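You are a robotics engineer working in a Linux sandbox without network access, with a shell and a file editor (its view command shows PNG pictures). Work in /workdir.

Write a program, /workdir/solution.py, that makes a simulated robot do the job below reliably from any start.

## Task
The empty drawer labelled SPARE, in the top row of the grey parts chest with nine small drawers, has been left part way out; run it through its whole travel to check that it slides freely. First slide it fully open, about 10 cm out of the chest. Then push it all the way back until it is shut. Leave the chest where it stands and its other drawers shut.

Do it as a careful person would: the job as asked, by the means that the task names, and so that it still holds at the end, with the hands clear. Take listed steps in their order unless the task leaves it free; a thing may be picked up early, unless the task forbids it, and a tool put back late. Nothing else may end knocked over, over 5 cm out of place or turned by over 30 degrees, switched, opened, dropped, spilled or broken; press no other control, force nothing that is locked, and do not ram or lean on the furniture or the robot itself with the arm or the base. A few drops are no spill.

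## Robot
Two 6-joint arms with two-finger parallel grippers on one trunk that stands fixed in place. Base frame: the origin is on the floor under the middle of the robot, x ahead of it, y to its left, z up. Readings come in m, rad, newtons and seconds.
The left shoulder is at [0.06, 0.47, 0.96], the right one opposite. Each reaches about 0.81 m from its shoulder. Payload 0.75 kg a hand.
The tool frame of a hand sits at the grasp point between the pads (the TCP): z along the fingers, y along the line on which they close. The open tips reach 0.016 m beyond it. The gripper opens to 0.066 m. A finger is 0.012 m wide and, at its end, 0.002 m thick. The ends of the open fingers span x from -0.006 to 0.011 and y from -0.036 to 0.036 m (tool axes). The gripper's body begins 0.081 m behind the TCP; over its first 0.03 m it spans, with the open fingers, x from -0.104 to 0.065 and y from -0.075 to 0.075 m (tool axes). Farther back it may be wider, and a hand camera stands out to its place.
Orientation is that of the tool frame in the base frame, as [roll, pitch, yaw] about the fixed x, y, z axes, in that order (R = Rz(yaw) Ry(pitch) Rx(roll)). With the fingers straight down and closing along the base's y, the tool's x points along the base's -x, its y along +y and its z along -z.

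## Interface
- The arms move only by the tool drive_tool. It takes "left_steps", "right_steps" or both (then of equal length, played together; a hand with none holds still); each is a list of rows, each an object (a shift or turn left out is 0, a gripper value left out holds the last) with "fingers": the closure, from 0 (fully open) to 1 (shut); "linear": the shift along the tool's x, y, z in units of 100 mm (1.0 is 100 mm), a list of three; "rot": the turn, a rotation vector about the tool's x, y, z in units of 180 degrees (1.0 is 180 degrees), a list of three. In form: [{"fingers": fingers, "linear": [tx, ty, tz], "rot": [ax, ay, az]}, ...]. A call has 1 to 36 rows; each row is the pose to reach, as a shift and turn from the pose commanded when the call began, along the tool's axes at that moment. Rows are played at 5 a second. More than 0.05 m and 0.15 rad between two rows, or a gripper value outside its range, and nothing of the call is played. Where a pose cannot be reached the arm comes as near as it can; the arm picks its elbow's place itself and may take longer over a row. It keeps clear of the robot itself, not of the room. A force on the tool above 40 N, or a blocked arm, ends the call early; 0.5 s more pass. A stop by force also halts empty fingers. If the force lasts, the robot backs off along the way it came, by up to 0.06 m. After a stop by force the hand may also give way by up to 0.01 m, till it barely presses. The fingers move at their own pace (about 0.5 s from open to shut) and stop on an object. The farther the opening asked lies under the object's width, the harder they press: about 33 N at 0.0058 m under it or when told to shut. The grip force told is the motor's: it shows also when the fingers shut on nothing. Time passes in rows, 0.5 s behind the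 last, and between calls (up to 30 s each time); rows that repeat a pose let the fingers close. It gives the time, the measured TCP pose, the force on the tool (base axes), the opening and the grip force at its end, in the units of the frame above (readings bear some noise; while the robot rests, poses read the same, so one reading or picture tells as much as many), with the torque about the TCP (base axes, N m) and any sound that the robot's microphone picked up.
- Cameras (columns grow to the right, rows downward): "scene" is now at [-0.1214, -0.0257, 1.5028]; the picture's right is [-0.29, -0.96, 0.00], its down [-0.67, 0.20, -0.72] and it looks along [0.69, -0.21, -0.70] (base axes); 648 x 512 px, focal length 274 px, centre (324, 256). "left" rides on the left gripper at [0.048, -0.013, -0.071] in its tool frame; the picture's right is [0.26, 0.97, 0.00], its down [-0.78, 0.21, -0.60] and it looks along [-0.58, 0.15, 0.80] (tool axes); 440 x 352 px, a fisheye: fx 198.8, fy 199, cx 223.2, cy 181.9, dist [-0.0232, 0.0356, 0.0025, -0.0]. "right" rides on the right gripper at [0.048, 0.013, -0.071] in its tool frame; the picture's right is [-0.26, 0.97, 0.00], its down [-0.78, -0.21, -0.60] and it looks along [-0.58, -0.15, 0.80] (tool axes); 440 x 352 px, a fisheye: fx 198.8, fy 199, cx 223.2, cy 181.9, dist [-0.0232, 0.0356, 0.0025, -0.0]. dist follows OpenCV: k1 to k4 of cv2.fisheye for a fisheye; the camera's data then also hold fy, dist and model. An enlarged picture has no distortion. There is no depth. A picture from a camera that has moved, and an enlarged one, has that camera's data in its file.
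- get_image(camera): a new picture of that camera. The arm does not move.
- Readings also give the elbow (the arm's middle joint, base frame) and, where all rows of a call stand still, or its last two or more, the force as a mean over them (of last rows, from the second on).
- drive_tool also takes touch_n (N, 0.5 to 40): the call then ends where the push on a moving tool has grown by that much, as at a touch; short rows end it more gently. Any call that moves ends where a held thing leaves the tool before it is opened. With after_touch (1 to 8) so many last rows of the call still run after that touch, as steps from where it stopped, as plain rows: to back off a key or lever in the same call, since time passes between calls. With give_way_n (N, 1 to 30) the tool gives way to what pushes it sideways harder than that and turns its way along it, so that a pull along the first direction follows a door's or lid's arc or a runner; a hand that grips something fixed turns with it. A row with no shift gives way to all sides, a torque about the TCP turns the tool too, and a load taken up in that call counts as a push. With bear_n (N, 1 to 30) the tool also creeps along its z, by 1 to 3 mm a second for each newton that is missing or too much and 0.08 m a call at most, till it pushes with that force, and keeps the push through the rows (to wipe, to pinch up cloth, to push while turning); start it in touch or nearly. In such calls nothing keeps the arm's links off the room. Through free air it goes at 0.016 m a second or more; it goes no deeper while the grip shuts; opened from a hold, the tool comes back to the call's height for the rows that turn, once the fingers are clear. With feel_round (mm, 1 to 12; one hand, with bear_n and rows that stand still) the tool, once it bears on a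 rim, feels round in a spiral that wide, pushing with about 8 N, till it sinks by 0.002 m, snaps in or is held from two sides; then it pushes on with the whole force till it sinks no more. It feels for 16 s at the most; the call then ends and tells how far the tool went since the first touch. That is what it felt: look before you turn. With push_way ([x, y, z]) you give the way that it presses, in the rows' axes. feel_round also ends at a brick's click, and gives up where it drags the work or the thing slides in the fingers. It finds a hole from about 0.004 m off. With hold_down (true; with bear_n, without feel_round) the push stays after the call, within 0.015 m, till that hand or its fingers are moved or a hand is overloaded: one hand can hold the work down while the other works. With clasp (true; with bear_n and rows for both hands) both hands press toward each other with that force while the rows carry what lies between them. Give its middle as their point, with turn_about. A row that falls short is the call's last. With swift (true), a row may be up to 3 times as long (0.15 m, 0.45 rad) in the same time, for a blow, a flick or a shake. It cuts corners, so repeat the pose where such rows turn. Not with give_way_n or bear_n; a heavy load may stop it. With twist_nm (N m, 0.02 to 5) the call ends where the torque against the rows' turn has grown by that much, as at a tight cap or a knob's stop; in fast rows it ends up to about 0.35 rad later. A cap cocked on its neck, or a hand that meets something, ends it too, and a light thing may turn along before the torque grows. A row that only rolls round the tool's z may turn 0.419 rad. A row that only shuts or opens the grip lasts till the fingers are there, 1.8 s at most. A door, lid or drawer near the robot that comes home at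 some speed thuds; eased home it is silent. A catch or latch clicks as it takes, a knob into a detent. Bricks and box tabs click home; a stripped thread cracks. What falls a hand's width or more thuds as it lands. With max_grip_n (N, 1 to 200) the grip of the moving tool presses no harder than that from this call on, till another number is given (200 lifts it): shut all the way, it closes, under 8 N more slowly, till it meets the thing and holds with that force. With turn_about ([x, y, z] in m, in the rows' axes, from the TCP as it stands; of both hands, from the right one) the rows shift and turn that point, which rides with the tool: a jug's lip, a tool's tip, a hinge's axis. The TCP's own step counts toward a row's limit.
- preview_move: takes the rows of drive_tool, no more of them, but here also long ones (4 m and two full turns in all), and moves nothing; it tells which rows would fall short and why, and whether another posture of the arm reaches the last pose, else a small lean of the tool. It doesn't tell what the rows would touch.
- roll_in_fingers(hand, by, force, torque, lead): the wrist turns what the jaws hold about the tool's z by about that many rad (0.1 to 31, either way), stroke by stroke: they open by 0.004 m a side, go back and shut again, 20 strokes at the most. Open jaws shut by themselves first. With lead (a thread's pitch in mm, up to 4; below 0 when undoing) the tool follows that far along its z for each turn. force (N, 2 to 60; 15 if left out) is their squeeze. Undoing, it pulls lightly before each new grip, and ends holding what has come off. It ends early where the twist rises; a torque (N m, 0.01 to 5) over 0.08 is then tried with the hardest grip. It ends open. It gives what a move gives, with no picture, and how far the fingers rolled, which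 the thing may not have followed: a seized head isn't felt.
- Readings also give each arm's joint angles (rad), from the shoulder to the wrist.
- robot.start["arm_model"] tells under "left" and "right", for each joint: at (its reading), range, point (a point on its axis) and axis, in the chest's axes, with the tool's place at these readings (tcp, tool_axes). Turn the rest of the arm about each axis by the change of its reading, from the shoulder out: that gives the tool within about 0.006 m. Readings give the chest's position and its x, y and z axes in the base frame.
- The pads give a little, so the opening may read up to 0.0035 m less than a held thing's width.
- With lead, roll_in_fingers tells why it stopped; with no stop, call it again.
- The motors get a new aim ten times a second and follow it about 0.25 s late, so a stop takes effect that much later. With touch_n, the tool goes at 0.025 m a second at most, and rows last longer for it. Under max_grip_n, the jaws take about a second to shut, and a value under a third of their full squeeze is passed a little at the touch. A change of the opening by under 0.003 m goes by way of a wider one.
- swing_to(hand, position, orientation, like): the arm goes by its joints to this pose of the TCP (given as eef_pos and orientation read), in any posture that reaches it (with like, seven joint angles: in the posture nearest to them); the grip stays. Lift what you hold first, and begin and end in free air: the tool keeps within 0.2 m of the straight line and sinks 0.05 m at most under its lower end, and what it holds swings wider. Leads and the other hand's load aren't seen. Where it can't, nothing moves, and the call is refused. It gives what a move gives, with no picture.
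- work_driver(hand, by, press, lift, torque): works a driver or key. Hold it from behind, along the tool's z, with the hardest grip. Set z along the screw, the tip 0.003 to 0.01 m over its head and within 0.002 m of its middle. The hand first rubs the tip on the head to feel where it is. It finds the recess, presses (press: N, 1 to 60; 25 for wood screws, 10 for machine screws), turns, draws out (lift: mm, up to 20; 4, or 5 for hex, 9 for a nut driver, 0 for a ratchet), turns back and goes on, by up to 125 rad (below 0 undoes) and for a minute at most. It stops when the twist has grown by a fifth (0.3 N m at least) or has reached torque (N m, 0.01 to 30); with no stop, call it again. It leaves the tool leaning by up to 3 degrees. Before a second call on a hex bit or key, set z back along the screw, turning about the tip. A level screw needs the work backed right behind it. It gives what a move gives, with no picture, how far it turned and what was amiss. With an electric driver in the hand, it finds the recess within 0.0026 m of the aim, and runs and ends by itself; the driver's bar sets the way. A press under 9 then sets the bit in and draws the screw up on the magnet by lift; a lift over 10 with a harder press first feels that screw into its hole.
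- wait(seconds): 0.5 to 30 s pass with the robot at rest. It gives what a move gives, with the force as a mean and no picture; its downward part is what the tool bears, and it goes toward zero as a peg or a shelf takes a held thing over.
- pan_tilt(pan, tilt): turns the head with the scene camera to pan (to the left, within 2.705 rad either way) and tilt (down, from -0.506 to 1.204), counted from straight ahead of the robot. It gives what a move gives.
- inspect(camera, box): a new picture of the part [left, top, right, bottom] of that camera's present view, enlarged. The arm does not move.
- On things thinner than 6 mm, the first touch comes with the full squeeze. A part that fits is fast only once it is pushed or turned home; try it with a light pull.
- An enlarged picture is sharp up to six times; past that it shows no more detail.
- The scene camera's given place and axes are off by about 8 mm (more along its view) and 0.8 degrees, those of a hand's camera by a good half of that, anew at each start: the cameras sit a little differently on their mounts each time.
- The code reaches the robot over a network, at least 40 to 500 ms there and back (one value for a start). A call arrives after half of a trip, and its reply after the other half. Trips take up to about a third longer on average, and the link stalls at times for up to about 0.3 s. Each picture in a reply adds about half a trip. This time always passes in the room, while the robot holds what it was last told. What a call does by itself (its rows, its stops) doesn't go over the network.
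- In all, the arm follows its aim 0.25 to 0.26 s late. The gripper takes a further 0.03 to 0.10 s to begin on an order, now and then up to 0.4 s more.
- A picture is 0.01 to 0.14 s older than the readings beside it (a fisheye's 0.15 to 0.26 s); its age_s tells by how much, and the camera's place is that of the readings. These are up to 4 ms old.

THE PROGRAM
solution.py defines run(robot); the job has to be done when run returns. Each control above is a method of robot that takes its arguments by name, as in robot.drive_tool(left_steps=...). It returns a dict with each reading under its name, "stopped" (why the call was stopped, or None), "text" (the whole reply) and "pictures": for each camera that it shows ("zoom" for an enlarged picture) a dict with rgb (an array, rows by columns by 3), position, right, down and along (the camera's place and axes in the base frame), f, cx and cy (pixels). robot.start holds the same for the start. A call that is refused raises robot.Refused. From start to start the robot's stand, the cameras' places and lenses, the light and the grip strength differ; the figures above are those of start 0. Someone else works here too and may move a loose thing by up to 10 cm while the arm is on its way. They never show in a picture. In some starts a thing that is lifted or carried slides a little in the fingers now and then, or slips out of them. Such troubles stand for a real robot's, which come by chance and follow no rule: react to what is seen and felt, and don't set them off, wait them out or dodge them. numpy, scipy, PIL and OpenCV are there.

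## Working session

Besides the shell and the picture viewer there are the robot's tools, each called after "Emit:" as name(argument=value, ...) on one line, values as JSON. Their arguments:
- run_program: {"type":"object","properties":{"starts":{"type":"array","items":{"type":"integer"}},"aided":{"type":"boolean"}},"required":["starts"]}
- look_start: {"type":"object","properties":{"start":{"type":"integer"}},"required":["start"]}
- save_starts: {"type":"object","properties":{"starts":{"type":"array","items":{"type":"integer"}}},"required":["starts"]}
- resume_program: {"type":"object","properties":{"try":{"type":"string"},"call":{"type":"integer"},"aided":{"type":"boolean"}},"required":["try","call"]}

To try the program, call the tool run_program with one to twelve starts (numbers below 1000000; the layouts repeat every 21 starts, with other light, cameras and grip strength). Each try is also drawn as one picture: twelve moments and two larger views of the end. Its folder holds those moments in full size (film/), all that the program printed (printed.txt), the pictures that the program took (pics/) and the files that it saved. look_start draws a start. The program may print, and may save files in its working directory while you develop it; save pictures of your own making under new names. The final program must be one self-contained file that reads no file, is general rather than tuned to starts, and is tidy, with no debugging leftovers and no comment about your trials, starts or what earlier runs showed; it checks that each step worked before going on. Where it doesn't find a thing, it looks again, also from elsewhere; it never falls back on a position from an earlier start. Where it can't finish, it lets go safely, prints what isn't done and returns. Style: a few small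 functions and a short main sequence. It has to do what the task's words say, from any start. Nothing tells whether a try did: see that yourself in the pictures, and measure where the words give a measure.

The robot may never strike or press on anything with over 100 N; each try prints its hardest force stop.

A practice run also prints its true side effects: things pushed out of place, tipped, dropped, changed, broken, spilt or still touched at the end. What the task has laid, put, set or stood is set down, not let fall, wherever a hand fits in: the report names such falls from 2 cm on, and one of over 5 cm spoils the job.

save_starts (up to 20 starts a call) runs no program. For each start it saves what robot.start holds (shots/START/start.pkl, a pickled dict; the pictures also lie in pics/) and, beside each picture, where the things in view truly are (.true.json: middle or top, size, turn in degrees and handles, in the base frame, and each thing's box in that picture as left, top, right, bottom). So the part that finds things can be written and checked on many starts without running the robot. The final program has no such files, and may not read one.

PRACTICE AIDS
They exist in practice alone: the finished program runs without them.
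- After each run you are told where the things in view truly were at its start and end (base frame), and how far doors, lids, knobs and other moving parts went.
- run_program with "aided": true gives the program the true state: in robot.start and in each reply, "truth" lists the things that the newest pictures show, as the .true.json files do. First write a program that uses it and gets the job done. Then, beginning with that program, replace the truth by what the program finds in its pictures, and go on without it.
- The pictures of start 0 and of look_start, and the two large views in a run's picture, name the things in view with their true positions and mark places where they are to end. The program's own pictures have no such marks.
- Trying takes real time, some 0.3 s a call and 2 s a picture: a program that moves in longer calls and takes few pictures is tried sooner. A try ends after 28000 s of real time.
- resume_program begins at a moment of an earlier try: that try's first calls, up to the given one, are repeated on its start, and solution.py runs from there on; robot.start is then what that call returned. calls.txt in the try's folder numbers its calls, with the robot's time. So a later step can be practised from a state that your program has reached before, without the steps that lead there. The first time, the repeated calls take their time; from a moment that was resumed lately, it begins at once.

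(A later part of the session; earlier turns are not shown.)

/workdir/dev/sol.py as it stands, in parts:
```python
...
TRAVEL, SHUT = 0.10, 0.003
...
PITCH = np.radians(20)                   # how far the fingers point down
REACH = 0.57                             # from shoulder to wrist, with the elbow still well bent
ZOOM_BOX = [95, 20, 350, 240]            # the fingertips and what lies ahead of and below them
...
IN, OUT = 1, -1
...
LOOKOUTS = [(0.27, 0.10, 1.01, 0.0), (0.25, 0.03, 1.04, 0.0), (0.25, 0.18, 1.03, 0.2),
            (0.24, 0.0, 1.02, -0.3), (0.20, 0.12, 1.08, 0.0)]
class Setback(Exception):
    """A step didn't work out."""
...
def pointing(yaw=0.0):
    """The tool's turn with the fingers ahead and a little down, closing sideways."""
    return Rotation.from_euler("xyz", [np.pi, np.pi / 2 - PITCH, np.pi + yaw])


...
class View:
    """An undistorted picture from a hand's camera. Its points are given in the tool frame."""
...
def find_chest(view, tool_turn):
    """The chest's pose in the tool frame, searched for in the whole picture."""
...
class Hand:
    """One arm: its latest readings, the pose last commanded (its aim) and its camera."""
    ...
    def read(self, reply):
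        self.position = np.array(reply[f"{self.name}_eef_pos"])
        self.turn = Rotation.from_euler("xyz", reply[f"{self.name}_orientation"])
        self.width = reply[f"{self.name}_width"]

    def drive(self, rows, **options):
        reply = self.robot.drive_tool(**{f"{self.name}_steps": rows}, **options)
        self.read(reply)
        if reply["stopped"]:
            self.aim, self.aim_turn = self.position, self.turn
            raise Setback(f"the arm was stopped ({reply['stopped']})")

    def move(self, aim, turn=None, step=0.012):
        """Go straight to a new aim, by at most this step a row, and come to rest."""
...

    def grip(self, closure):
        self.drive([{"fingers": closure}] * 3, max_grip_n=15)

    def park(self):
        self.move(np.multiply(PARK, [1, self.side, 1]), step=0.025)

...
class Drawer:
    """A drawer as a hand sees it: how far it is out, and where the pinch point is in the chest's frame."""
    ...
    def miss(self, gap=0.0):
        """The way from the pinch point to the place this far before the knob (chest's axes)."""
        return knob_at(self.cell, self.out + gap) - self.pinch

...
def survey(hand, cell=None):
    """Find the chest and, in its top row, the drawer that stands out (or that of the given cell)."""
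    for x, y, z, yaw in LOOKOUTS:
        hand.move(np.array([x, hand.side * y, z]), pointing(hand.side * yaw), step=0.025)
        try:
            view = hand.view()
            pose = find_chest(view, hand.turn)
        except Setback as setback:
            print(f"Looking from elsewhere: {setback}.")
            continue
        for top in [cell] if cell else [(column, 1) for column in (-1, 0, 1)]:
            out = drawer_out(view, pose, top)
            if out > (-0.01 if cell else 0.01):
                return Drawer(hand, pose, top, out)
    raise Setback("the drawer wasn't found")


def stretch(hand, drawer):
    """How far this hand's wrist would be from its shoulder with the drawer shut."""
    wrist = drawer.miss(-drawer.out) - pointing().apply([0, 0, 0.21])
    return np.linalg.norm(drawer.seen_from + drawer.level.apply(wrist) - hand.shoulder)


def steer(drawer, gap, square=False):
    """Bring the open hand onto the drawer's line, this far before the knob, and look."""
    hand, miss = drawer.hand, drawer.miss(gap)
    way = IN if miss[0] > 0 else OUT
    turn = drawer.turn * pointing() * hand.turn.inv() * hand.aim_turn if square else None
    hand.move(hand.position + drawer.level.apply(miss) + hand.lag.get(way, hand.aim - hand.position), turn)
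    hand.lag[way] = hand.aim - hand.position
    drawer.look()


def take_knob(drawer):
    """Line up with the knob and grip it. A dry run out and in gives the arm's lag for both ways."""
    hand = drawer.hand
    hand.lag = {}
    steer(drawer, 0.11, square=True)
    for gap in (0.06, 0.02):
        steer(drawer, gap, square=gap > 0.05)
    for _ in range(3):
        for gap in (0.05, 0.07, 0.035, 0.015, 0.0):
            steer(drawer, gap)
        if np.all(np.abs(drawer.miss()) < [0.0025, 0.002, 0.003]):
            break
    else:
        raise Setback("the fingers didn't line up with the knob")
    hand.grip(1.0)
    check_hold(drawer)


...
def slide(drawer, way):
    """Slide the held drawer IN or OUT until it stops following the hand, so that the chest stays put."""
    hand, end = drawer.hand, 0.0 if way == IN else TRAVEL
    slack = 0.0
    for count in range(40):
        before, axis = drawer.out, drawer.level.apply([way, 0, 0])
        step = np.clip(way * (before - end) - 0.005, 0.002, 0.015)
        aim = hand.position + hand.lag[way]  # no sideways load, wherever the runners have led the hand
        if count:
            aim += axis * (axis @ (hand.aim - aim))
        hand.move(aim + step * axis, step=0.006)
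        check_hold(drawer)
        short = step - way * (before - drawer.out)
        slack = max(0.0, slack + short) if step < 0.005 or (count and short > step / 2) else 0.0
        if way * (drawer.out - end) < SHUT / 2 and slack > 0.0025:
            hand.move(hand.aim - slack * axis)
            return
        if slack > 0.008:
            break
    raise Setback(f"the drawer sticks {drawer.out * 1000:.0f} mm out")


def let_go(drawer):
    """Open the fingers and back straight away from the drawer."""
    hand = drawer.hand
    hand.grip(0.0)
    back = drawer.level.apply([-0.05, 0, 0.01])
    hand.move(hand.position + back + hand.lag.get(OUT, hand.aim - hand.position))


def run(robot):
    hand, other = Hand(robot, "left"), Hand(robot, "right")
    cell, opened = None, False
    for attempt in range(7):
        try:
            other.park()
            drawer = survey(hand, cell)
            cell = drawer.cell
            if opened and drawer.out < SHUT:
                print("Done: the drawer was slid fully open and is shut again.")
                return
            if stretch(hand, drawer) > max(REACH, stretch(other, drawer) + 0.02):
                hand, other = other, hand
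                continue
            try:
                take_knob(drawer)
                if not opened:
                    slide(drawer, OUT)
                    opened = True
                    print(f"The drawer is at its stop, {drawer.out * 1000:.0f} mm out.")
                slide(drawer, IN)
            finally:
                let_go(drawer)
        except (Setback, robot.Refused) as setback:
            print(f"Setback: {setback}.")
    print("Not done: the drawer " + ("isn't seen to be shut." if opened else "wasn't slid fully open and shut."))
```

View /workdir/runs/007_start5/film.png

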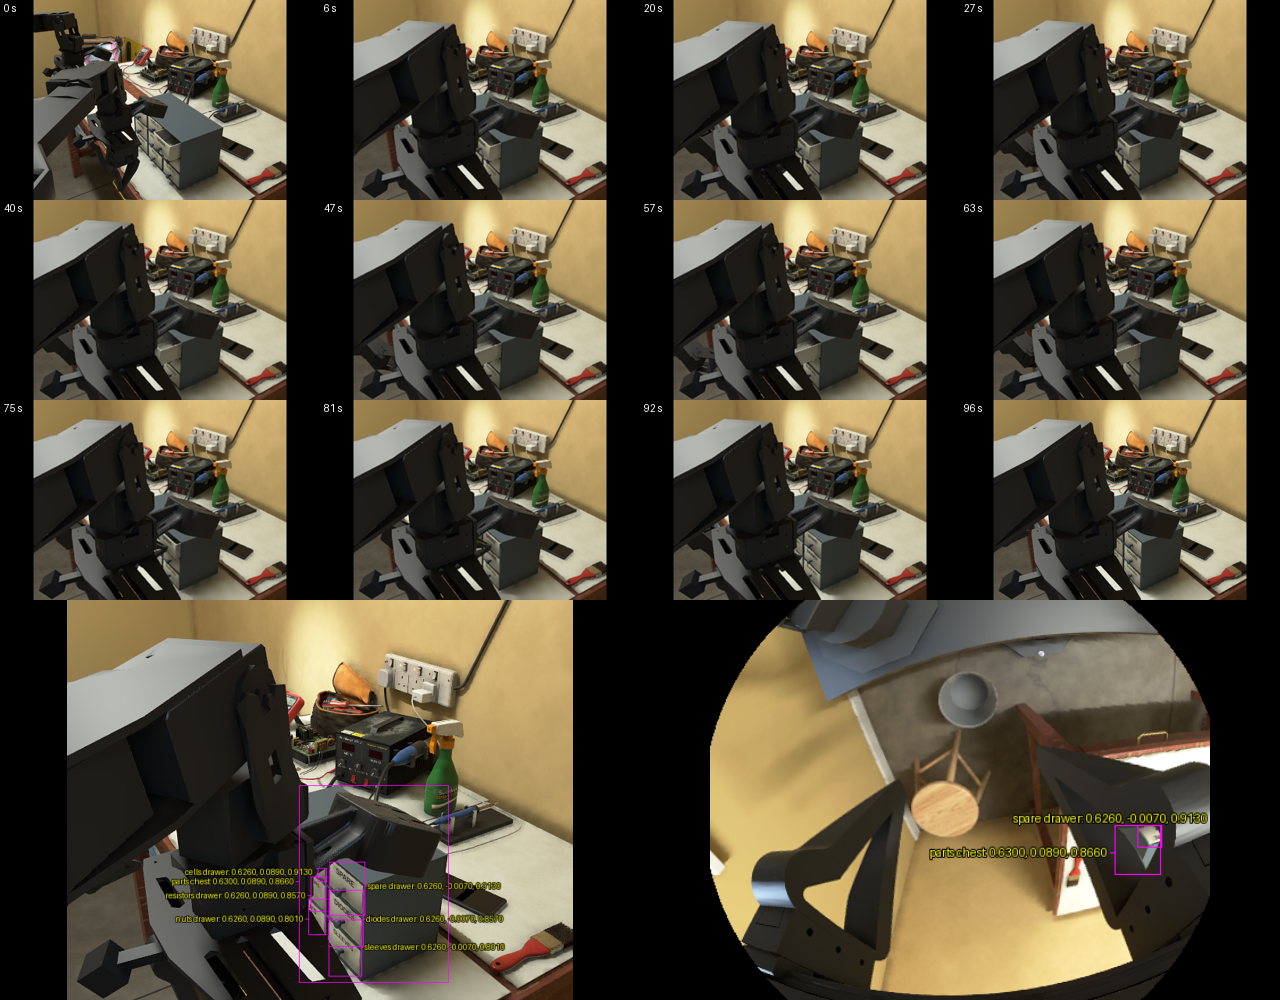

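Emit:
run_program(starts=[9,10,11,12,13,14], aided=true)

```text
start 9: the program ran to its end; ended at 90 s after 72 calls; force stops 0; side effects: none; picture: runs/008_start9/film.png
truly, at the start (base frame, m): spare drawer middle [0.54, -0.005, 0.913], slid to 0.035 (shut 0.0, open 0.105); cells drawer middle [0.575, 0.09, 0.913], slid to 0.0 (shut 0.0, open 0.105); capacitors drawer middle [0.575, 0.185, 0.913], slid to 0.0 (shut 0.0, open 0.105); resistors drawer middle [0.575, 0.09, 0.857], slid to 0.0 (shut 0.0, open 0.105); parts chest middle [0.58, 0.09, 0.866], turned -90.0 degrees; diodes drawer middle [0.575, -0.005, 0.857], slid to 0.0 (shut 0.0, open 0.105); fuses drawer middle [0.575, 0.185, 0.857], slid to 0.0 (shut 0.0, open 0.105); nuts drawer middle [0.575, 0.09, 0.801], slid to 0.0 (shut 0.0, open 0.105); sleeves drawer middle [0.575, -0.005, 0.801], slid to -0.0 (shut 0.0, open 0.105); screws drawer middle [0.575, 0.185, 0.801], slid to 0.0 (shut 0.0, open 0.105)
truly, at the end (base frame, m): spare drawer middle [0.575, -0.006, 0.913], slid to -0.0 (shut 0.0, open 0.105); cells drawer middle [0.575, 0.09, 0.913], slid to 0.0 (shut 0.0, open 0.105); capacitors drawer middle [0.575, 0.185, 0.913], slid to 0.0 (shut 0.0, open 0.105); resistors drawer middle [0.575, 0.09, 0.857], slid to 0.0 (shut 0.0, open 0.105); parts chest middle [0.58, 0.09, 0.866], turned -90.0 degrees; fuses drawer middle [0.575, 0.185, 0.857], slid to 0.0 (shut 0.0, open 0.105); diodes drawer middle [0.575, -0.006, 0.857], slid to 0.0 (shut 0.0, open 0.105); nuts drawer middle [0.575, 0.09, 0.801], slid to 0.0 (shut 0.0, open 0.105); screws drawer middle [0.575, 0.185, 0.801], slid to -0.0 (shut 0.0, open 0.105); sleeves drawer middle [0.575, -0.006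, 0.801], slid to 0.0 (shut 0.0, open 0.105)
truly, parts that move: spare drawer slides from 0 (shut) to 105 (open) mm: 35 at the start, -0 to 105 on the way, -0 at the end; cells drawer slides from 0 (shut) to 105 (open) mm: 0 at the start, 0 to 0 on the way, 0 at the end; capacitors drawer slides from 0 (shut) to 105 (open) mm: 0 at the start, 0 to 0 on the way, 0 at the end; resistors drawer slides from 0 (shut) to 105 (open) mm: 0 at the start, 0 to 0 on the way, 0 at the end; diodes drawer slides from 0 (shut) to 105 (open) mm: 0 at the start, 0 to 0 on the way, 0 at the end; fuses drawer slides from 0 (shut) to 105 (open) mm: 0 at the start, 0 to 0 on the way, 0 at the end; nuts drawer slides from 0 (shut) to 105 (open) mm: 0 at the start, 0 to 0 on the way, 0 at the end; sleeves drawer slides from 0 (shut) to 105 (open) mm: -0 at the start, -0 to -0 on the way, 0 at the end
The drawer is at its stop, 103 mm out.
Done: the drawer was slid fully open and is shut again.

start 10: the program ran to its end; ended at 95 s after 72 calls; force stops 0; side effects: none; picture: runs/008_start10/film.png
truly, at the start (base frame, m): spare drawer middle [0.59, 0.045, 0.913], slid to 0.035 (shut 0.0, open 0.105); cells drawer middle [0.625, 0.14, 0.913], slid to 0.0 (shut 0.0, open 0.105); capacitors drawer middle [0.625, 0.235, 0.913], slid to 0.0 (shut 0.0, open 0.105); resistors drawer middle [0.625, 0.14, 0.857], slid to 0.0 (shut 0.0, open 0.105); parts chest middle [0.63, 0.14, 0.866], turned -90.0 degrees; fuses drawer middle [0.625, 0.235, 0.857], slid to 0.0 (shut 0.0, open 0.105); diodes drawer middle [0.625, 0.045, 0.857], slid to 0.0 (shut 0.0, open 0.105); nuts drawer middle [0.625, 0.14, 0.801], slid to 0.0 (shut 0.0, open 0.105); screws drawer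 middle [0.625, 0.235, 0.801], slid to 0.0 (shut 0.0, open 0.105); sleeves drawer middle [0.625, 0.045, 0.801], slid to -0.0 (shut 0.0, open 0.105)
truly, at the end (base frame, m): spare drawer middle [0.625, 0.044, 0.913], slid to -0.0 (shut 0.0, open 0.105); cells drawer middle [0.625, 0.139, 0.913], slid to 0.0 (shut 0.0, open 0.105); resistors drawer middle [0.625, 0.139, 0.857], slid to 0.0 (shut 0.0, open 0.105); diodes drawer middle [0.625, 0.044, 0.857], slid to 0.0 (shut 0.0, open 0.105); capacitors drawer middle [0.625, 0.235, 0.913], slid to 0.0001 (shut 0.0, open 0.105); parts chest middle [0.629, 0.139, 0.866], turned -90.0 degrees; fuses drawer middle [0.625, 0.235, 0.857], slid to 0.0 (shut 0.0, open 0.105); nuts drawer middle [0.625, 0.139, 0.801], slid to 0.0 (shut 0.0, open 0.105); sleeves drawer middle [0.625, 0.044, 0.801], slid to 0.0 (shut 0.0, open 0.105); screws drawer middle [0.625, 0.235, 0.801], slid to 0.0 (shut 0.0, open 0.105)
truly, parts that move: spare drawer slides from 0 (shut) to 105 (open) mm: 35 at the start, -0 to 105 on the way, -0 at the end; cells drawer slides from 0 (shut) to 105 (open) mm: 0 at the start, 0 to 0 on the way, 0 at the end; capacitors drawer slides from 0 (shut) to 105 (open) mm: 0 at the start, 0 to 0.1 on the way, 0.1 at the end; resistors drawer slides from 0 (shut) to 105 (open) mm: 0 at the start, 0 to 0 on the way, 0 at the end; fuses drawer slides from 0 (shut) to 105 (open) mm: 0 at the start, 0 to 0 on the way, 0 at the end; diodes drawer slides from 0 (shut) to 105 (open) mm: 0 at the start, 0 to 0 on the way, 0 at the end; nuts drawer slides from 0 (shut) to 105 (open) mm: 0 at the start, 0 to 0 on the way, 0 at the end; screws drawer slides from 0 (shut) to 105 (open) mm: 0 at the start, 0 to 0 on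 the way, 0 at the end
The drawer is at its stop, 105 mm out.
Done: the drawer was slid fully open and is shut again.

start 11: the program ran to its end; ended at 111 s after 72 calls; force stops 0; side effects: none; picture: runs/008_start11/film.png
truly, at the start (base frame, m): spare drawer middle [0.59, -0.005, 0.913], slid to 0.035 (shut 0.0, open 0.105); cells drawer middle [0.625, 0.09, 0.913], slid to 0.0 (shut 0.0, open 0.105); capacitors drawer middle [0.625, 0.185, 0.913], slid to 0.0 (shut 0.0, open 0.105); resistors drawer middle [0.625, 0.09, 0.857], slid to 0.0 (shut 0.0, open 0.105); fuses drawer middle [0.625, 0.185, 0.857], slid to 0.0 (shut 0.0, open 0.105); parts chest middle [0.63, 0.09, 0.866], turned -90.0 degrees; diodes drawer middle [0.625, -0.005, 0.857], slid to 0.0 (shut 0.0, open 0.105); nuts drawer middle [0.625, 0.09, 0.801], slid to 0.0 (shut 0.0, open 0.105); screws drawer middle [0.625, 0.185, 0.801], slid to 0.0 (shut 0.0, open 0.105); sleeves drawer middle [0.625, -0.005, 0.801], slid to -0.0 (shut 0.0, open 0.105)
truly, at the end (base frame, m): spare drawer middle [0.626, -0.006, 0.913], slid to -0.0 (shut 0.0, open 0.105); cells drawer middle [0.626, 0.089, 0.913], slid to 0.0 (shut 0.0, open 0.105); capacitors drawer middle [0.625, 0.185, 0.913], slid to 0.0 (shut 0.0, open 0.105); resistors drawer middle [0.626, 0.089, 0.857], slid to 0.0 (shut 0.0, open 0.105); parts chest middle [0.631, 0.089, 0.866], turned -90.0 degrees; fuses drawer middle [0.625, 0.185, 0.857], slid to 0.0 (shut 0.0, open 0.105); diodes drawer middle [0.626, -0.006, 0.857], slid to 0.0 (shut 0.0, open 0.105); nuts drawer middle [0.626, 0.089, 0.801], slid to 0.0 (shut 0.0, open 0.105); screws drawer middle [0.625, 0.185, 0.801], slid to 0.0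 (shut 0.0, open 0.105); sleeves drawer middle [0.626, -0.006, 0.801], slid to 0.0 (shut 0.0, open 0.105)
truly, parts that move: spare drawer slides from 0 (shut) to 105 (open) mm: 35 at the start, -0 to 105 on the way, -0 at the end; cells drawer slides from 0 (shut) to 105 (open) mm: 0 at the start, 0 to 0 on the way, 0 at the end; capacitors drawer slides from 0 (shut) to 105 (open) mm: 0 at the start, 0 to 0 on the way, 0 at the end; resistors drawer slides from 0 (shut) to 105 (open) mm: 0 at the start, 0 to 0 on the way, 0 at the end; fuses drawer slides from 0 (shut) to 105 (open) mm: 0 at the start, 0 to 0 on the way, 0 at the end; diodes drawer slides from 0 (shut) to 105 (open) mm: 0 at the start, 0 to 0 on the way, 0 at the end; nuts drawer slides from 0 (shut) to 105 (open) mm: 0 at the start, 0 to 0 on the way, 0 at the end; screws drawer slides from 0 (shut) to 105 (open) mm: 0 at the start, 0 to 0 on the way, 0 at the end
The drawer is at its stop, 105 mm out.
Done: the drawer was slid fully open and is shut again.

start 12: the program ran to its end; ended at 90 s after 72 calls; force stops 0; side effects: none; picture: runs/008_start12/film.png
truly, at the start (base frame, m): spare drawer middle [0.59, 0.045, 0.913], slid to 0.035 (shut 0.0, open 0.105); cells drawer middle [0.625, 0.14, 0.913], slid to 0.0 (shut 0.0, open 0.105); capacitors drawer middle [0.625, 0.235, 0.913], slid to 0.0 (shut 0.0, open 0.105); resistors drawer middle [0.625, 0.14, 0.857], slid to 0.0 (shut 0.0, open 0.105); parts chest middle [0.63, 0.14, 0.866], turned -90.0 degrees; fuses drawer middle [0.625, 0.235, 0.857], slid to 0.0 (shut 0.0, open 0.105); diodes drawer middle [0.625, 0.045, 0.857], slid to 0.0 (shut 0.0, open 0.105); nuts drawer middle [0.625, 0.14,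 0.801], slid to 0.0 (shut 0.0, open 0.105); screws drawer middle [0.625, 0.235, 0.801], slid to 0.0 (shut 0.0, open 0.105); sleeves drawer middle [0.625, 0.045, 0.801], slid to -0.0 (shut 0.0, open 0.105)
truly, at the end (base frame, m): spare drawer middle [0.627, 0.043, 0.913], slid to -0.0 (shut 0.0, open 0.105); cells drawer middle [0.626, 0.139, 0.913], slid to 0.0 (shut 0.0, open 0.105); resistors drawer middle [0.626, 0.139, 0.857], slid to 0.0 (shut 0.0, open 0.105); capacitors drawer middle [0.625, 0.234, 0.913], slid to 0.0001 (shut 0.0, open 0.105); diodes drawer middle [0.627, 0.043, 0.857], slid to 0.0 (shut 0.0, open 0.105); parts chest middle [0.631, 0.139, 0.866], turned -89.0 degrees; fuses drawer middle [0.625, 0.234, 0.857], slid to 0.0 (shut 0.0, open 0.105); nuts drawer middle [0.626, 0.139, 0.801], slid to 0.0 (shut 0.0, open 0.105); sleeves drawer middle [0.627, 0.043, 0.801], slid to 0.0 (shut 0.0, open 0.105); screws drawer middle [0.625, 0.234, 0.801], slid to 0.0 (shut 0.0, open 0.105)
truly, parts that move: spare drawer slides from 0 (shut) to 105 (open) mm: 35 at the start, -0 to 105 on the way, -0 at the end; cells drawer slides from 0 (shut) to 105 (open) mm: 0 at the start, 0 to 0 on the way, 0 at the end; capacitors drawer slides from 0 (shut) to 105 (open) mm: 0 at the start, 0 to 0.1 on the way, 0.1 at the end; resistors drawer slides from 0 (shut) to 105 (open) mm: 0 at the start, 0 to 0 on the way, 0 at the end; fuses drawer slides from 0 (shut) to 105 (open) mm: 0 at the start, 0 to 0 on the way, 0 at the end; diodes drawer slides from 0 (shut) to 105 (open) mm: 0 at the start, 0 to 0 on the way, 0 at the end; nuts drawer slides from 0 (shut) to 105 (open) mm: 0 at the start, 0 to 0 on the way, 0 at the end; screws drawer slides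 from 0 (shut) to 105 (open) mm: 0 at the start, 0 to 0 on the way, 0 at the end
The drawer is at its stop, 105 mm out.
Done: the drawer was slid fully open and is shut again.

start 13: the program ran to its end; ended at 105 s after 84 calls; force stops 0; side effects: none; picture: runs/008_start13/film.png
truly, at the start (base frame, m): spare drawer middle [0.59, -0.005, 0.913], slid to 0.035 (shut 0.0, open 0.105); capacitors drawer middle [0.625, 0.185, 0.913], slid to 0.0 (shut 0.0, open 0.105); cells drawer middle [0.625, 0.09, 0.913], slid to 0.0 (shut 0.0, open 0.105); fuses drawer middle [0.625, 0.185, 0.857], slid to 0.0 (shut 0.0, open 0.105); resistors drawer middle [0.625, 0.09, 0.857], slid to 0.0 (shut 0.0, open 0.105); parts chest middle [0.63, 0.09, 0.866], turned -90.0 degrees; diodes drawer middle [0.625, -0.005, 0.857], slid to 0.0 (shut 0.0, open 0.105); screws drawer middle [0.625, 0.185, 0.801], slid to 0.0 (shut 0.0, open 0.105); nuts drawer middle [0.625, 0.09, 0.801], slid to 0.0 (shut 0.0, open 0.105); sleeves drawer middle [0.625, -0.005, 0.801], slid to -0.0 (shut 0.0, open 0.105)
truly, at the end (base frame, m): spare drawer middle [0.625, -0.006, 0.913], slid to -0.0 (shut 0.0, open 0.105); cells drawer middle [0.625, 0.089, 0.913], slid to 0.0 (shut 0.0, open 0.105); capacitors drawer middle [0.625, 0.185, 0.913], slid to 0.0 (shut 0.0, open 0.105); resistors drawer middle [0.625, 0.089, 0.857], slid to 0.0 (shut 0.0, open 0.105); fuses drawer middle [0.625, 0.185, 0.857], slid to 0.0 (shut 0.0, open 0.105); parts chest middle [0.63, 0.089, 0.866], turned -90.0 degrees; diodes drawer middle [0.625, -0.006, 0.857], slid to 0.0 (shut 0.0, open 0.105); nuts drawer middle [0.625, 0.089, 0.801], slid to 0.0 (shut 0.0, open 0.105);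 screws drawer middle [0.625, 0.185, 0.801], slid to 0.0 (shut 0.0, open 0.105); sleeves drawer middle [0.625, -0.006, 0.801], slid to 0.0 (shut 0.0, open 0.105)
truly, parts that move: spare drawer slides from 0 (shut) to 105 (open) mm: 35 at the start, -0 to 105 on the way, -0 at the end; capacitors drawer slides from 0 (shut) to 105 (open) mm: 0 at the start, 0 to 0 on the way, 0 at the end; cells drawer slides from 0 (shut) to 105 (open) mm: 0 at the start, 0 to 0 on the way, 0 at the end; fuses drawer slides from 0 (shut) to 105 (open) mm: 0 at the start, 0 to 0 on the way, 0 at the end; resistors drawer slides from 0 (shut) to 105 (open) mm: 0 at the start, 0 to 0 on the way, 0 at the end; diodes drawer slides from 0 (shut) to 105 (open) mm: 0 at the start, 0 to 0 on the way, 0 at the end; screws drawer slides from 0 (shut) to 105 (open) mm: 0 at the start, 0 to 0 on the way, 0 at the end; nuts drawer slides from 0 (shut) to 105 (open) mm: 0 at the start, 0 to 0 on the way, 0 at the end
The drawer is at its stop, 105 mm out.
Done: the drawer was slid fully open and is shut again.

start 14: the program ran to its end; ended at 124 s after 72 calls; force stops 0; side effects: none; picture: runs/008_start14/film.png
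truly, at the start (base frame, m): spare drawer middle [0.59, 0.045, 0.913], slid to 0.035 (shut 0.0, open 0.105); cells drawer middle [0.625, 0.14, 0.913], slid to 0.0 (shut 0.0, open 0.105); capacitors drawer middle [0.625, 0.235, 0.913], slid to 0.0 (shut 0.0, open 0.105); diodes drawer middle [0.625, 0.045, 0.857], slid to 0.0 (shut 0.0, open 0.105); resistors drawer middle [0.625, 0.14, 0.857], slid to 0.0 (shut 0.0, open 0.105); sleeves drawer middle [0.625, 0.045, 0.801], slid to -0.0 (shut 0.0, open 0.105); fuses drawer middle [0.625, 0.235, 0.857], slid to 0.0 (shut 0.0, open 0.105); parts chest middle [0.63, 0.14, 0.866], turned -90.0 degrees; nuts drawer middle [0.625, 0.14, 0.801], slid to 0.0 (shut 0.0, open 0.105); screws drawer middle [0.625, 0.235, 0.801], slid to 0.0 (shut 0.0, open 0.105)
truly, at the end (base frame, m): spare drawer middle [0.627, 0.044, 0.913], slid to -0.0 (shut 0.0, open 0.105); cells drawer middle [0.626, 0.139, 0.913], slid to 0.0 (shut 0.0, open 0.105); resistors drawer middle [0.626, 0.139, 0.857], slid to 0.0 (shut 0.0, open 0.105); capacitors drawer middle [0.625, 0.234, 0.913], slid to 0.0 (shut 0.0, open 0.105); diodes drawer middle [0.627, 0.044, 0.857], slid to 0.0 (shut 0.0, open 0.105); parts chest middle [0.631, 0.139, 0.866], turned -90.0 degrees; fuses drawer middle [0.625, 0.234, 0.857], slid to 0.0 (shut 0.0, open 0.105); nuts drawer middle [0.626, 0.139, 0.801], slid to 0.0 (shut 0.0, open 0.105); sleeves drawer middle [0.627, 0.044, 0.801], slid to 0.0 (shut 0.0, open 0.105); screws drawer middle [0.625, 0.234, 0.801], slid to 0.0 (shut 0.0, open 0.105)
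truly, parts that move: spare drawer slides from 0 (shut) to 105 (open) mm: 35 at the start, -0 to 105 on the way, -0 at the end; cells drawer slides from 0 (shut) to 105 (open) mm: 0 at the start, 0 to 0 on the way, 0 at the end; capacitors drawer slides from 0 (shut) to 105 (open) mm: 0 at the start, 0 to 0 on the way, 0 at the end; diodes drawer slides from 0 (shut) to 105 (open) mm: 0 at the start, 0 to 0 on the way, 0 at the end; resistors drawer slides from 0 (shut) to 105 (open) mm: 0 at the start, 0 to 0 on the way, 0 at the end; sleeves drawer slides from 0 (shut) to 105 (open) mm: -0 at the start, -0 to -0 on the way, 0 at the end; fuses drawer slides from 0 (shut) to 105 (open) mm: 0 at the start, 0 to 0 on the way, 0 at the end; nuts drawer slides from 0 (shut) to 105 (open) mm: 0 at the start, 0 to 0 on the way, 0 at the end
The drawer is at its stop, 104 mm out.
Done: the drawer was slid fully open and is shut again.
```

```bash
cd /workdir && cut -c1-125 runs/008_start13/trace.txt; python3 - <<'E'
import re,glob,numpy as np
for d in sorted(glob.glob('runs/008_start*')):
    F=[];M=[];E=[]
    for l in open(d+'/trace.txt'):
        p=l.split('|')
        if len(p)<6: continue
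        F.append(np.linalg.norm([float(x) for x in p[3].split()[1:]]))
        a=p[0].split()
        if a[1]=='H':
            M.append([float(x) for x in a[5:8]]); E.append(float(a[3])-float(p[5].split()[0]))
    M=np.array(M)
    print(d,'maxF %.1f'%max(F),'miss',M.min(0),M.max(0),'err %.1f %.1f'%(min(E),max(E)))
E
```

```text
 22.0 - out  35.4 miss  116.5    0.4    5.0 | p  367.7  -20.1  912.2 | lag    0.9   -2.7   -2.3 | F   -6.3   17.9    5.1 | w 
 24.2 - out  35.4 miss   62.0    2.9    0.2 | p  423.5  -23.0  918.6 | lag    1.6   -1.9   -3.7 | F   -8.5   19.5    3.1 | w 
 26.2 - out  35.4 miss   18.8    1.8    1.5 | p  466.1  -22.0  918.4 | lag    1.0   -1.9   -3.2 | F  -10.8   20.7    2.7 | w 
 28.1 - out  35.4 miss   47.1   -1.0   21.5 | p  437.9  -19.2  897.3 | lag   -1.9   -1.4   19.4 | F   10.7  -21.9   -7.6 | w 
 30.5 - out  35.4 miss   70.5    1.4   -0.7 | p  414.6  -21.3  919.9 | lag   -1.5    0.7   18.3 | F    8.4  -21.2   -7.7 | w 
 34.3 - out  35.4 miss   36.2    1.6    1.4 | p  449.1  -21.8  917.8 | lag    2.0   -1.6   -1.8 | F  -11.4   19.3    3.9 | w 
 36.3 - out  35.4 miss   13.5    0.7   -0.2 | p  471.4  -20.7  920.0 | lag    1.0   -2.2   -2.6 | F  -10.5   20.0    3.5 | w 
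 38.4 - out  35.4 miss    0.3    2.3    0.7 | p  484.8  -22.2  919.7 | lag    1.1   -0.6   -2.5 | F  -10.9   20.4    3.4 | w 
 41.0 - out  35.4 miss   50.0   -2.5   -0.1 | p  435.0  -17.5  919.7 | lag   -1.2    0.9   19.0 | F    9.7  -20.9   -6.3 | w 
 42.8 - out  35.4 miss   69.4   -1.2   -1.7 | p  415.6  -18.7  920.9 | lag   -2.0    0.6   17.7 | F    8.1  -21.0   -7.2 | w 
 45.2 - out  35.4 miss   34.6   -0.2    0.7 | p  450.1  -19.9  918.4 | lag    0.9   -2.1   -1.8 | F  -10.9   18.6    3.3 | w 
 47.2 - out  35.4 miss   15.8    1.8    0.7 | p  469.1  -22.0  919.0 | lag    1.5   -1.1   -1.7 | F  -10.7   20.4    3.1 | w 
 48.9 - out  35.4 miss    0.5    1.2   -0.7 | p  485.0  -21.3  920.8 | lag    1.5   -0.8   -2.8 | F  -10.7   19.1    2.6 | w 
 53.0 H out  33.5 miss    0.5    0.4    0.6 | p  487.1  -21.2  919.9 | lag   -0.6   -0.9   -1.9 | F   -6.6    9.1    3.4 | w 
 55.1 H out  48.5 miss    0.5   -0.1    0.9 | p  472.7  -21.3  919.7 | lag   -2.5    1.4   17.9 | F   12.4  -22.0   -6.3 | w 
 56.9 H out  64.7 miss    0.5    0.3    0.6 | p  455.8  -21.2  919.5 | lag   -0.7    1.1   17.9 | F   11.0  -23.2   -6.7 | w 
 58.9 H out  77.2 miss    0.5    0.2    0.8 | p  442.8  -21.4  919.1 | lag   -2.7    1.4   18.1 | F   10.8  -22.6   -6.8 | w 
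 60.9 H out  93.7 miss    0.5    0.2    0.9 | p  426.6  -21.3  918.8 | lag   -1.5    1.1   18.0 | F    9.5  -21.8   -7.2 | w 
 62.5 H out  95.4 miss    0.5    0.4    0.9 | p  424.9  -21.5  919.0 | lag   -1.8    0.8   17.5 | F   10.1  -21.0   -7.5 | w 
 64.0 H out  96.6 miss    0.5    0.3    0.5 | p  423.2  -21.3  918.9 | lag   -2.1    0.5   17.8 | F   10.0  -21.7   -7.2 | w 
 65.4 H out  99.4 miss    0.5    0.3    0.8 | p  420.8  -21.2  918.8 | lag   -1.7    0.6   17.8 | F   10.0  -22.2   -6.9 | w 
 66.8 H out 100.9 miss    0.5    0.3    0.9 | p  419.3  -21.3  918.7 | lag   -2.2    0.8   17.8 | F    9.8  -21.8   -6.9 | w 
 68.3 H out 103.0 miss    0.5    0.1    0.9 | p  417.1  -21.3  918.4 | lag   -2.0    0.7   18.0 | F    9.5  -21.3   -6.6 | w 
 69.8 H out 104.7 miss    0.5    0.3    1.0 | p  415.4  -21.3  918.7 | lag   -2.3    0.7   17.4 | F    8.5  -22.4   -6.9 | w 
 71.1 H out 105.2 miss    0.5    0.6    0.7 | p  414.5  -21.0  918.5 | lag   -3.4    0.4   17.9 | F   11.4  -22.0   -8.2 | w 
 73.0 H out 104.9 miss    0.5    0.2    0.5 | p  414.0  -20.0  918.5 | lag   -4.9   -0.3   17.7 | F   11.0  -23.0   -7.0 | w 
 76.6 H out  89.8 miss    0.5    0.3    0.4 | p  429.1  -19.8  918.5 | lag    1.2   -1.4   -2.8 | F   -9.2   19.0    3.4 | w 
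 78.4 H out  74.2 miss    0.5    0.3    0.7 | p  444.8  -20.0  918.6 | lag    0.5   -1.4   -2.9 | F   -9.6   20.5    3.8 | w 
 80.7 H out  58.7 miss    0.5   -0.0    0.5 | p  460.1  -19.9  919.0 | lag    0.2   -1.6   -3.2 | F  -10.7   20.8    3.8 | w 
 82.5 H out  44.1 miss    0.5    0.1    0.5 | p  474.8  -20.0  919.4 | lag    0.5   -1.4   -3.2 | F  -11.2   20.7    3.8 | w 
 85.4 H out  29.8 miss    0.5    0.2    0.6 | p  489.5  -20.1  919.8 | lag    0.8   -1.5   -3.2 | F  -12.2   21.3    3.4 | w 
 87.1 H out  14.4 miss    0.5    0.0    0.9 | p  505.9  -20.0  920.3 | lag   -0.5   -1.7   -3.3 | F  -13.4   22.3    2.6 | w 
 89.0 H out   6.4 miss    0.5   -0.0    0.6 | p  513.9  -20.1  920.6 | lag    0.9   -1.1   -3.1 | F  -14.9   22.4    2.4 | w 
 91.3 H out   3.9 miss    0.5    0.2    0.5 | p  516.1  -20.0  920.7 | lag    0.7   -1.0   -2.9 | F  -14.5   22.2    3.5 | w 
 93.2 H out   2.9 miss    0.5   -0.1    0.7 | p  517.8  -20.1  920.9 | lag    1.1   -0.8   -3.0 | F  -13.9   22.4    3.5 | w 
 94.7 H out   1.1 miss    0.5    0.3    1.1 | p  519.9  -20.4  920.6 | lag    1.0   -0.6   -2.5 | F  -14.5   22.1    4.4 | w 
 96.3 H out   0.6 miss    0.5    0.3    0.5 | p  521.1  -21.1  921.1 | lag    1.7   -0.2   -3.3 | F  -16.7   23.7    4.2 | w 
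runs/008_start10 maxF 23.1 miss [-0.3 -0.5 -0.5] [-0.3  0.2  0.2] err -0.9 0.3
runs/008_start11 maxF 31.7 miss [ 0.  -0.8 -0.8] [0.  0.5 0.6] err -0.6 1.5
runs/008_start12 maxF 26.4 miss [-0.2 -0.1 -0.9] [-0.2  0.7 -0.1] err -0.1 1.7
runs/008_start13 maxF 29.3 miss [ 0.5 -0.1  0.4] [0.5 0.6 1.1] err -0.5 1.1
runs/008_start14 maxF 25.6 miss [-0.3 -0.3  0.1] [-0.3  0.5  0.9] err -1.2 0.4
runs/008_start9 maxF 24.4 miss [-0.  -0.3  0.6] [-0.   0.9  1.2] err -2.7 -1.4
```

```bash
cd /workdir && for s in 9 11 12 14; do echo == $s; head -8 runs/008_start$s/trace.txt | tail -1; tail -6 runs/008_start$s/trace.txt; done | cut -c1-175; python3 - <<'E'
import json,glob
out={}
for s in range(21):
    for f in glob.glob(f'shots/{s}/pics/*.true.json')+glob.glob(f'shots/{s}/*.true.json'):
        t=json.load(open(f)); t=t['things'] if isinstance(t,dict) else t
        for x in t:
            if x['name']=='parts chest': out[s]=tuple(x['centre'][:2])
print(out)
E
```

```text
== 9
 35.5 - out  35.0 miss   -0.0    0.2    1.1 | p  441.7  -14.0  918.4 | lag    1.4   -2.9   -4.3 | F   -7.5   15.3    3.1 | w 65.9 | 35.0 ([0.58, 0.09, 0.866], -90.0, 0)
 73.6 H out   5.4 miss   -0.0    0.2    0.9 | p  469.7  -13.0  918.7 | lag   -0.5   -3.2   -4.4 | F   -8.9   18.6    3.5 | w 13.3 | 7.0 ([0.579, 0.09, 0.866], -90.0, 0)
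 74.9 H out   3.8 miss   -0.0    0.4    1.1 | p  471.3  -13.0  918.7 | lag   -0.0   -2.9   -4.3 | F   -9.5   17.0    3.9 | w 13.3 | 5.5 ([0.579, 0.09, 0.866], -90.0, 0)
 76.6 H out   1.4 miss   -0.0   -0.3    0.6 | p  473.9  -13.0  918.7 | lag   -0.6   -3.0   -4.3 | F   -9.4   18.7    3.6 | w 13.3 | 3.0 ([0.579, 0.09, 0.866], -90.0, 0)
 78.4 H out  -1.1 miss   -0.0    0.3    1.0 | p  476.2  -13.3  918.5 | lag   -0.9   -2.6   -4.1 | F   -9.8   18.3    3.6 | w 13.3 | 0.6 ([0.579, 0.09, 0.866], -90.0, 0)
 79.9 H out  -1.8 miss   -0.0   -0.1    0.7 | p  477.6  -13.7  918.8 | lag   -0.3   -2.5   -4.6 | F  -11.8   20.2    3.8 | w 13.3 | -0.0 ([0.579, 0.09, 0.866], -90.0, 0)
 81.3 H out  -1.7 miss   -0.0   -0.0    1.0 | p  478.3  -14.6  918.7 | lag    0.9   -2.0   -4.2 | F  -12.0   20.0    3.4 | w 13.3 | -0.0 ([0.58, 0.09, 0.866], -90.0, 0)
== 11
 40.3 - out  35.4 miss    0.0   -0.5    0.3 | p  509.1    5.3  921.1 | lag    1.8   -0.5   -3.2 | F  -11.3   20.8    4.1 | w 66.0 | 35.0 ([0.63, 0.09, 0.866], -90.0, 0)
 88.8 H out  14.8 miss    0.0   -0.2    0.2 | p  528.6    6.0  921.2 | lag    1.7   -0.1   -2.8 | F  -14.5   21.5    3.7 | w 13.0 | 14.6 ([0.629, 0.09, 0.866], -90.0, 0)
 91.7 H out   4.1 miss    0.0    0.0   -0.2 | p  539.4    5.9  921.0 | lag    0.7    0.1   -3.0 | F  -15.4   22.2    2.6 | w 13.0 | 3.6 ([0.629, 0.09, 0.866], -90.0, 0)
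 93.6 H out   2.6 miss    0.0   -0.5   -0.4 | p  540.6    6.0  921.1 | lag    1.6   -0.6   -3.3 | F  -14.4   23.1    3.7 | w 13.0 | 2.3 ([0.629, 0.09, 0.866], -90.0, 0)
 96.0 H out   0.1 miss    0.0   -0.2   -0.1 | p  543.1    5.9  920.8 | lag    1.1   -0.3   -2.9 | F  -16.1   24.1    3.4 | w 13.0 | -0.0 ([0.629, 0.09, 0.866], -90.0, 0)
 98.4 H out  -0.0 miss    0.0   -0.3   -0.3 | p  543.9    5.2  920.8 | lag    2.3    0.2   -3.2 | F  -18.3   24.0    4.2 | w 13.0 | -0.0 ([0.63, 0.09, 0.866], -90.0, 0)
100.5 H out   1.5 miss    0.0   -0.8   -0.8 | p  545.8    4.2  920.6 | lag    2.4    0.6   -3.0 | F  -18.9   25.1    4.1 | w 13.0 | -0.0 ([0.631, 0.089, 0.866], -90.0, 0)
== 12
 33.4 - out  36.0 miss   -0.2    1.6   -0.1 | p  500.3   34.9  927.5 | lag    1.7   -1.0   -2.3 | F  -10.2   17.5    3.1 | w 66.0 | 35.0 ([0.63, 0.14, 0.866], -90.0, 0)
 71.8 H out  15.0 miss   -0.2    0.2   -0.4 | p  522.0   35.9  927.9 | lag    0.8   -1.5   -2.5 | F  -13.6   17.8    3.3 | w 13.0 | 14.0 ([0.63, 0.14, 0.866], -90.0, 0)
 74.6 H out   5.6 miss   -0.2    0.2   -0.5 | p  531.6   35.9  927.7 | lag    1.2   -1.3   -2.1 | F  -14.8   18.6    2.3 | w 13.0 | 4.2 ([0.63, 0.14, 0.866], -90.0, 0)
 76.0 H out   3.5 miss   -0.2   -0.0   -0.4 | p  533.6   36.1  927.5 | lag    1.2   -1.3   -2.1 | F  -13.2   18.3    2.9 | w 13.0 | 2.4 ([0.63, 0.14, 0.866], -90.0, 0)
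 77.6 H out   1.9 miss   -0.2   -0.1   -0.9 | p  535.2   36.2  927.9 | lag    1.6   -1.2   -2.7 | F  -13.4   18.0    3.5 | w 13.0 | 0.9 ([0.63, 0.14, 0.866], -90.0, 0)
 79.0 H out   1.2 miss   -0.2   -0.1   -0.4 | p  536.6   35.8  927.6 | lag    2.2   -0.7   -2.0 | F  -16.9   20.0    3.5 | w 13.0 | -0.0 ([0.63, 0.139, 0.866], -90.0, 0)
 80.8 H out   1.0 miss   -0.2   -0.1   -0.6 | p  538.1   34.6  927.6 | lag    2.7    0.1   -2.3 | F  -17.4   19.3    3.6 | w 13.0 | -0.0 ([0.631, 0.139, 0.866], -89.0, 0)
== 14
 43.7 - out  35.0 miss   -0.3    0.3    0.4 | p  491.7   33.4  920.4 | lag    1.9   -1.2   -2.9 | F  -10.7   15.5    3.8 | w 65.9 | 35.0 ([0.63, 0.14, 0.866], -90.0, 0)
 97.2 H out  14.5 miss   -0.3    0.0    0.8 | p  512.2   34.0  920.6 | lag    1.3   -1.7   -3.1 | F  -12.5   17.0    3.2 | w 13.1 | 14.1 ([0.629, 0.14, 0.866], -90.0, 0)
 99.9 H out   4.1 miss   -0.3   -0.3    0.3 | p  522.6   34.1  920.8 | lag    0.4   -1.7   -3.1 | F  -12.7   17.8    4.4 | w 13.1 | 3.8 ([0.629, 0.14, 0.866], -90.0, 0)
103.6 H out   2.7 miss   -0.3    0.0    0.5 | p  524.0   34.0  920.6 | lag    1.1   -1.1   -2.7 | F   -8.4    9.7    5.1 | w 13.1 | 2.6 ([0.629, 0.14, 0.866], -90.0, 0)
106.3 H out   0.2 miss   -0.3   -0.3    0.4 | p  526.6   34.2  920.8 | lag    0.4   -1.4   -3.1 | F  -12.3   17.4    3.7 | w 13.1 | 0.1 ([0.629, 0.14, 0.866], -90.0, 0)
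109.0 H out   0.2 miss   -0.3   -0.2    0.4 | p  527.4   33.5  920.8 | lag    1.7   -0.5   -2.9 | F  -15.4   19.7    4.2 | w 13.1 | -0.0 ([0.63, 0.14, 0.866], -90.0, 0)
111.9 H out  -0.1 miss   -0.3   -0.1    0.4 | p  529.0   32.2  920.9 | lag    2.0    0.1   -3.0 | F  -16.0   19.6    3.8 | w 13.1 | -0.0 ([0.631, 0.139, 0.866], -90.0, 0)
{0: (0.58, 0.09), 1: (0.63, 0.14), 2: (0.63, 0.09), 3: (0.58, 0.09), 4: (0.63, 0.14), 5: (0.63, 0.09), 6: (0.58, 0.09), 7: (0.63, 0.14), 8: (0.63, 0.09), 9: (0.58, 0.09), 10: (0.63, 0.14), 11: (0.63, 0.09), 12: (0.63, 0.14), 13: (0.63, 0.09), 14: (0.63, 0.14), 15: (0.63, 0.09), 16: (0.63, 0.14), 18: (0.63, 0.14), 19: (0.63, 0.09), 20: (0.63, 0.09)}
```

```bash
cd /workdir && python3 - <<'E'
import pickle,glob,numpy as np,sys
sys.path.insert(0,'dev')
import sol
st=pickle.load(open('shots/5/start.pkl','rb'))
am=st['arm_model']['left']
print({k:(np.round(v,3).tolist() if k!='range' else v) for k,v in am.items()})
sh=np.add(st['chest position'],am['point'][1]); shr=np.add(st['chest position'],st['arm_model']['right']['point'][1]); print(sh,shr)
for d in sorted(glob.glob('runs/00[78]_start*')):
    L=pickle.load(open(d+'/log.pkl','rb'))
    pic,tr,pos,turn,w,off=L[0]
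    v=sol.View(pic,pos,turn); v.eye+=off
    pose=sol.find_chest(v,turn)
    class H: pass
    h=H(); h.position=pos; h.turn=turn; h.shoulder=sh
    o=H(); o.shoulder=shr
    dr=sol.Drawer(h,pose,(-1,1),0.035)
    p,t=L[-2][2],L[-2][3]
    print(d,'est L %.3f R %.3f'%(sol.stretch(h,dr),sol.stretch(o,dr)),'actual %.3f'%np.linalg.norm(p-t.apply([0,0,0.21])-sh))
E
```

```text
Traceback (most recent call last):
  File "<stdin>", line 6, in <module>
numpy._core._exceptions._UFuncOutputCastingError: Cannot cast ufunc 'multiply' output from dtype('float64') to dtype('bool') with casting rule 'same_kind'
```

```bash
cd /workdir && python3 - <<'E'
import pickle,glob,numpy as np,sys
sys.path.insert(0,'dev')
import sol
st=pickle.load(open('shots/5/start.pkl','rb'))
am=st['arm_model']['left']
P=np.array(am['point']); print(P.round(3), np.linalg.norm(np.diff(P,axis=0),axis=1).round(3), am['tcp'], am['range'], am['at'])
sh=np.add(st['chest position'],am['point'][1]); shr=np.add(st['chest position'],st['arm_model']['right']['point'][1]); print(sh,shr)
for d in sorted(glob.glob('runs/00[78]_start*')):
    L=pickle.load(open(d+'/log.pkl','rb'))
    pic,tr,pos,turn,w,off=L[0]
    v=sol.View(pic,pos,turn); v.eye+=off
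    pose=sol.find_chest(v,turn)
    class H: pass
    h=H(); h.position=pos; h.turn=turn; h.shoulder=sh
    o=H(); o.shoulder=shr
    dr=sol.Drawer(h,pose,(-1,1),0.035)
    p,t=L[-2][2],L[-2][3]
    print(d,'est L %.3f R %.3f'%(sol.stretch(h,dr),sol.stretch(o,dr)),'actual %.3f'%np.linalg.norm(p-t.apply([0,0,0.21])-sh))
E
```

```text
[[ 0.06   0.47  -0.048]
 [ 0.06   0.47   0.   ]
 [ 0.06   0.47   0.   ]
 [ 0.14   0.371  0.278]
 [ 0.265  0.215  0.292]
 [ 0.327  0.138  0.298]
 [ 0.326  0.139  0.194]] [0.048 0.    0.306 0.2   0.1   0.105] [0.3255, 0.1395, 0.0986] [[-3.05433, 3.05433], [-1.81514, 1.22173], [0.0, 0.0], [0.03491, 3.10669], [-3.05433, 3.05433], [-1.8326, 2.19911], [-3.05433, 3.05433]] [0.89343, 0.23335, 0.0, 1.27008, 0.00157, 1.65178, 0.89134]
[0.0599 0.4698 0.9601] [ 0.0599 -0.4702  0.9601]
runs/007_start5 est L 0.561 R 0.518 actual 0.551
runs/008_start10 est L 0.508 R 0.591 actual 0.510
runs/008_start11 est L 0.550 R 0.566 actual 0.557
runs/008_start12 est L 0.519 R 0.584 actual 0.515
runs/008_start13 est L 0.557 R 0.522 actual 0.549
runs/008_start14 est L 0.517 R 0.573 actual 0.510
runs/008_start9 est L 0.530 R 0.508 actual 0.526
```

```bash
cd /workdir && cp dev/sol.py dev/sol_v1.py && python3 - <<'E'
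s=open('dev/sol.py').read()
s=s.replace('''    def grip(self, closure):
        self.drive([{"fingers": closure}] * 3, max_grip_n=15)

    def park(self):
        self.move(''','''    def close(self):
        self.drive([{"fingers": 1.0}] * 3, max_grip_n=15)

    def open(self):
        if self.width < OPEN:
            self.drive([{"fingers": 0.0}] * 3)
        if self.width < OPEN:
            raise Setback("the fingers didn't open")

    def park(self):
        self.open()
        self.move(''')
s=s.replace('''REACH = 0.57                             # from shoulder''','''OPEN = 0.06                              # least width of open fingers
REACH = 0.57                             # from shoulder''')
s=s.replace("    hand.grip(1.0)\n","    hand.close()\n").replace("    hand.grip(0.0)\n","    hand.open()\n")
s=s.replace('''(or that of the given cell)."""
    for x''','''(or that of the given cell)."""
    hand.open()
    for x''')
s=s.replace('''                return Drawer(hand, pose, top, out)
    raise Setback("the drawer wasn't found")
''','''                return Drawer(hand, pose, top, out)
    return None
''')
s=s.replace("< SHUT / 2 and slack","< SHUT and slack")
a=s.index('def run(robot):')
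s=s[:a]+'''def run(robot):
    hand, other = Hand(robot, "left"), Hand(robot, "right")
    cell, opened = None, False
    for _ in range(7):
        try:
            other.park()
            drawer = survey(hand, cell)
            change_hands = drawer is None or (cell is None and suits_better(other, drawer))
            cell = drawer.cell if drawer else cell
            if change_hands:
                hand, other = other, hand
                continue
            if opened and drawer.out < SHUT:
                print("Done: the drawer was slid fully open and is shut again.")
                return
            try:
                take_knob(drawer)
                if not opened:
                    slide(drawer, OUT)
                    opened = True
                    print(f"The drawer is at its stop, {drawer.out * 1000:.0f} mm out.")
                slide(drawer, IN)
            finally:
                let_go(drawer)
        except (Setback, robot.Refused) as setback:
            print(f"Setback: {setback}.")
    print("Not done: the drawer " + ("isn't seen to be shut." if opened else "wasn't slid fully open and shut."))
'''
a=s.index('def stretch(hand, drawer):'); b=s.index('def steer(')
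s=s[:a]+'''def suits_better(other, drawer):
    """Whether the shut drawer is a stretch for the hand that saw it, and nearer to the other."""
    wrist = drawer.seen_from + drawer.level.apply(drawer.miss(-drawer.out) - pointing().apply([0, 0, WRIST]))
    stretch, other_stretch = (np.linalg.norm(wrist - hand.shoulder) for hand in (drawer.hand, other))
    return stretch > max(REACH, other_stretch + 0.02)


'''+s[b:]
s=s.replace('''REACH = 0.57                             # from shoulder''','''WRIST = 0.21                             # from the wrist to the TCP
REACH = 0.57                             # from shoulder''')
open('dev/sol.py','w').write(s)
E
cat > dev/mkfault.py <<'E'
import pickle,sys,numpy as np
plan=dict(x.split(':') for x in sys.argv[1:])
tab={}
for s,f in plan.items():
    st=pickle.load(open(f'/workdir/shots/{s}/start.pkl','rb'))
    tab[f+'#'+s]=[float(x) for x in np.r_[st['pictures']['scene']['position'],st['pictures']['left']['position'],st['pictures']['right']['position']]]
src=open('/workdir/dev/sol.py').read()+open('/workdir/dev/dbg.py').read()+f'\n_TAB={tab!r}\n'+open('/workdir/dev/fault.py').read()
open('/workdir/solution.py','w').write(src)
E
cat > dev/fault.py <<'E'
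_run2 = run
def run(robot):
    global suits_better, slide, LOOKOUTS, check_hold
    st = robot.start
    key = np.r_[st['pictures']['scene']['position'], st['pictures']['left']['position'], st['pictures']['right']['position']]
    name = min(_TAB, key=lambda k: np.linalg.norm(key - _TAB[k])); print('FAULT', name)
    f = name.split('#')[0]; done = []
    if f == 'right':
        suits_better = lambda other, drawer: other.name == 'right'
    if f == 'regrasp':
        sl = slide
        def slide(d, way):
            if way == IN and not done: done.append(1); raise Setback('injected')
            sl(d, way)
    if f in ('slipout', 'slipin', 'nearshut', 'stop'):
        ch = check_hold; top = [0]
        def check_hold(d):
            top[0] = max(top[0], d.out)
            if not done and ((f == 'slipout' and d.out > 0.07) or (f == 'slipin' and top[0] > 0.1 and d.out < 0.07) or (f == 'nearshut' and d.out < 0.016)):
                done.append(1); d.hand.open()
            if not done and f == 'stop' and d.out > 0.06:
                done.append(1); h = d.hand
                h.drive([{"linear": [0, 0, -0.1 * k]} for k in (1, 2)], touch_n=0.5)
                h.aim = h.aim + h.aim_turn.apply([0, 0, -0.02]); print('no stop')
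            ch(d)
    if f.startswith('look'):
        k = int(f[4:]); LOOKOUTS = LOOKOUTS[k:] + LOOKOUTS[:k]
    _run2(robot)
E
python3 dev/mkfault.py 15:right 21:right 19:regrasp 24:regrasp 16:slipout 20:nearshut 18:stop && python3 -c "import ast;ast.parse(open('solution.py').read())" && ls shots | tr '\n' ' '
```

```text
0 1 10 11 12 13 14 15 16 17 18 19 2 20 21 22 23 24 25 26 27 28 29 3 30 31 32 33 34 35 36 37 38 39 4 5 6 7 8 9 
```

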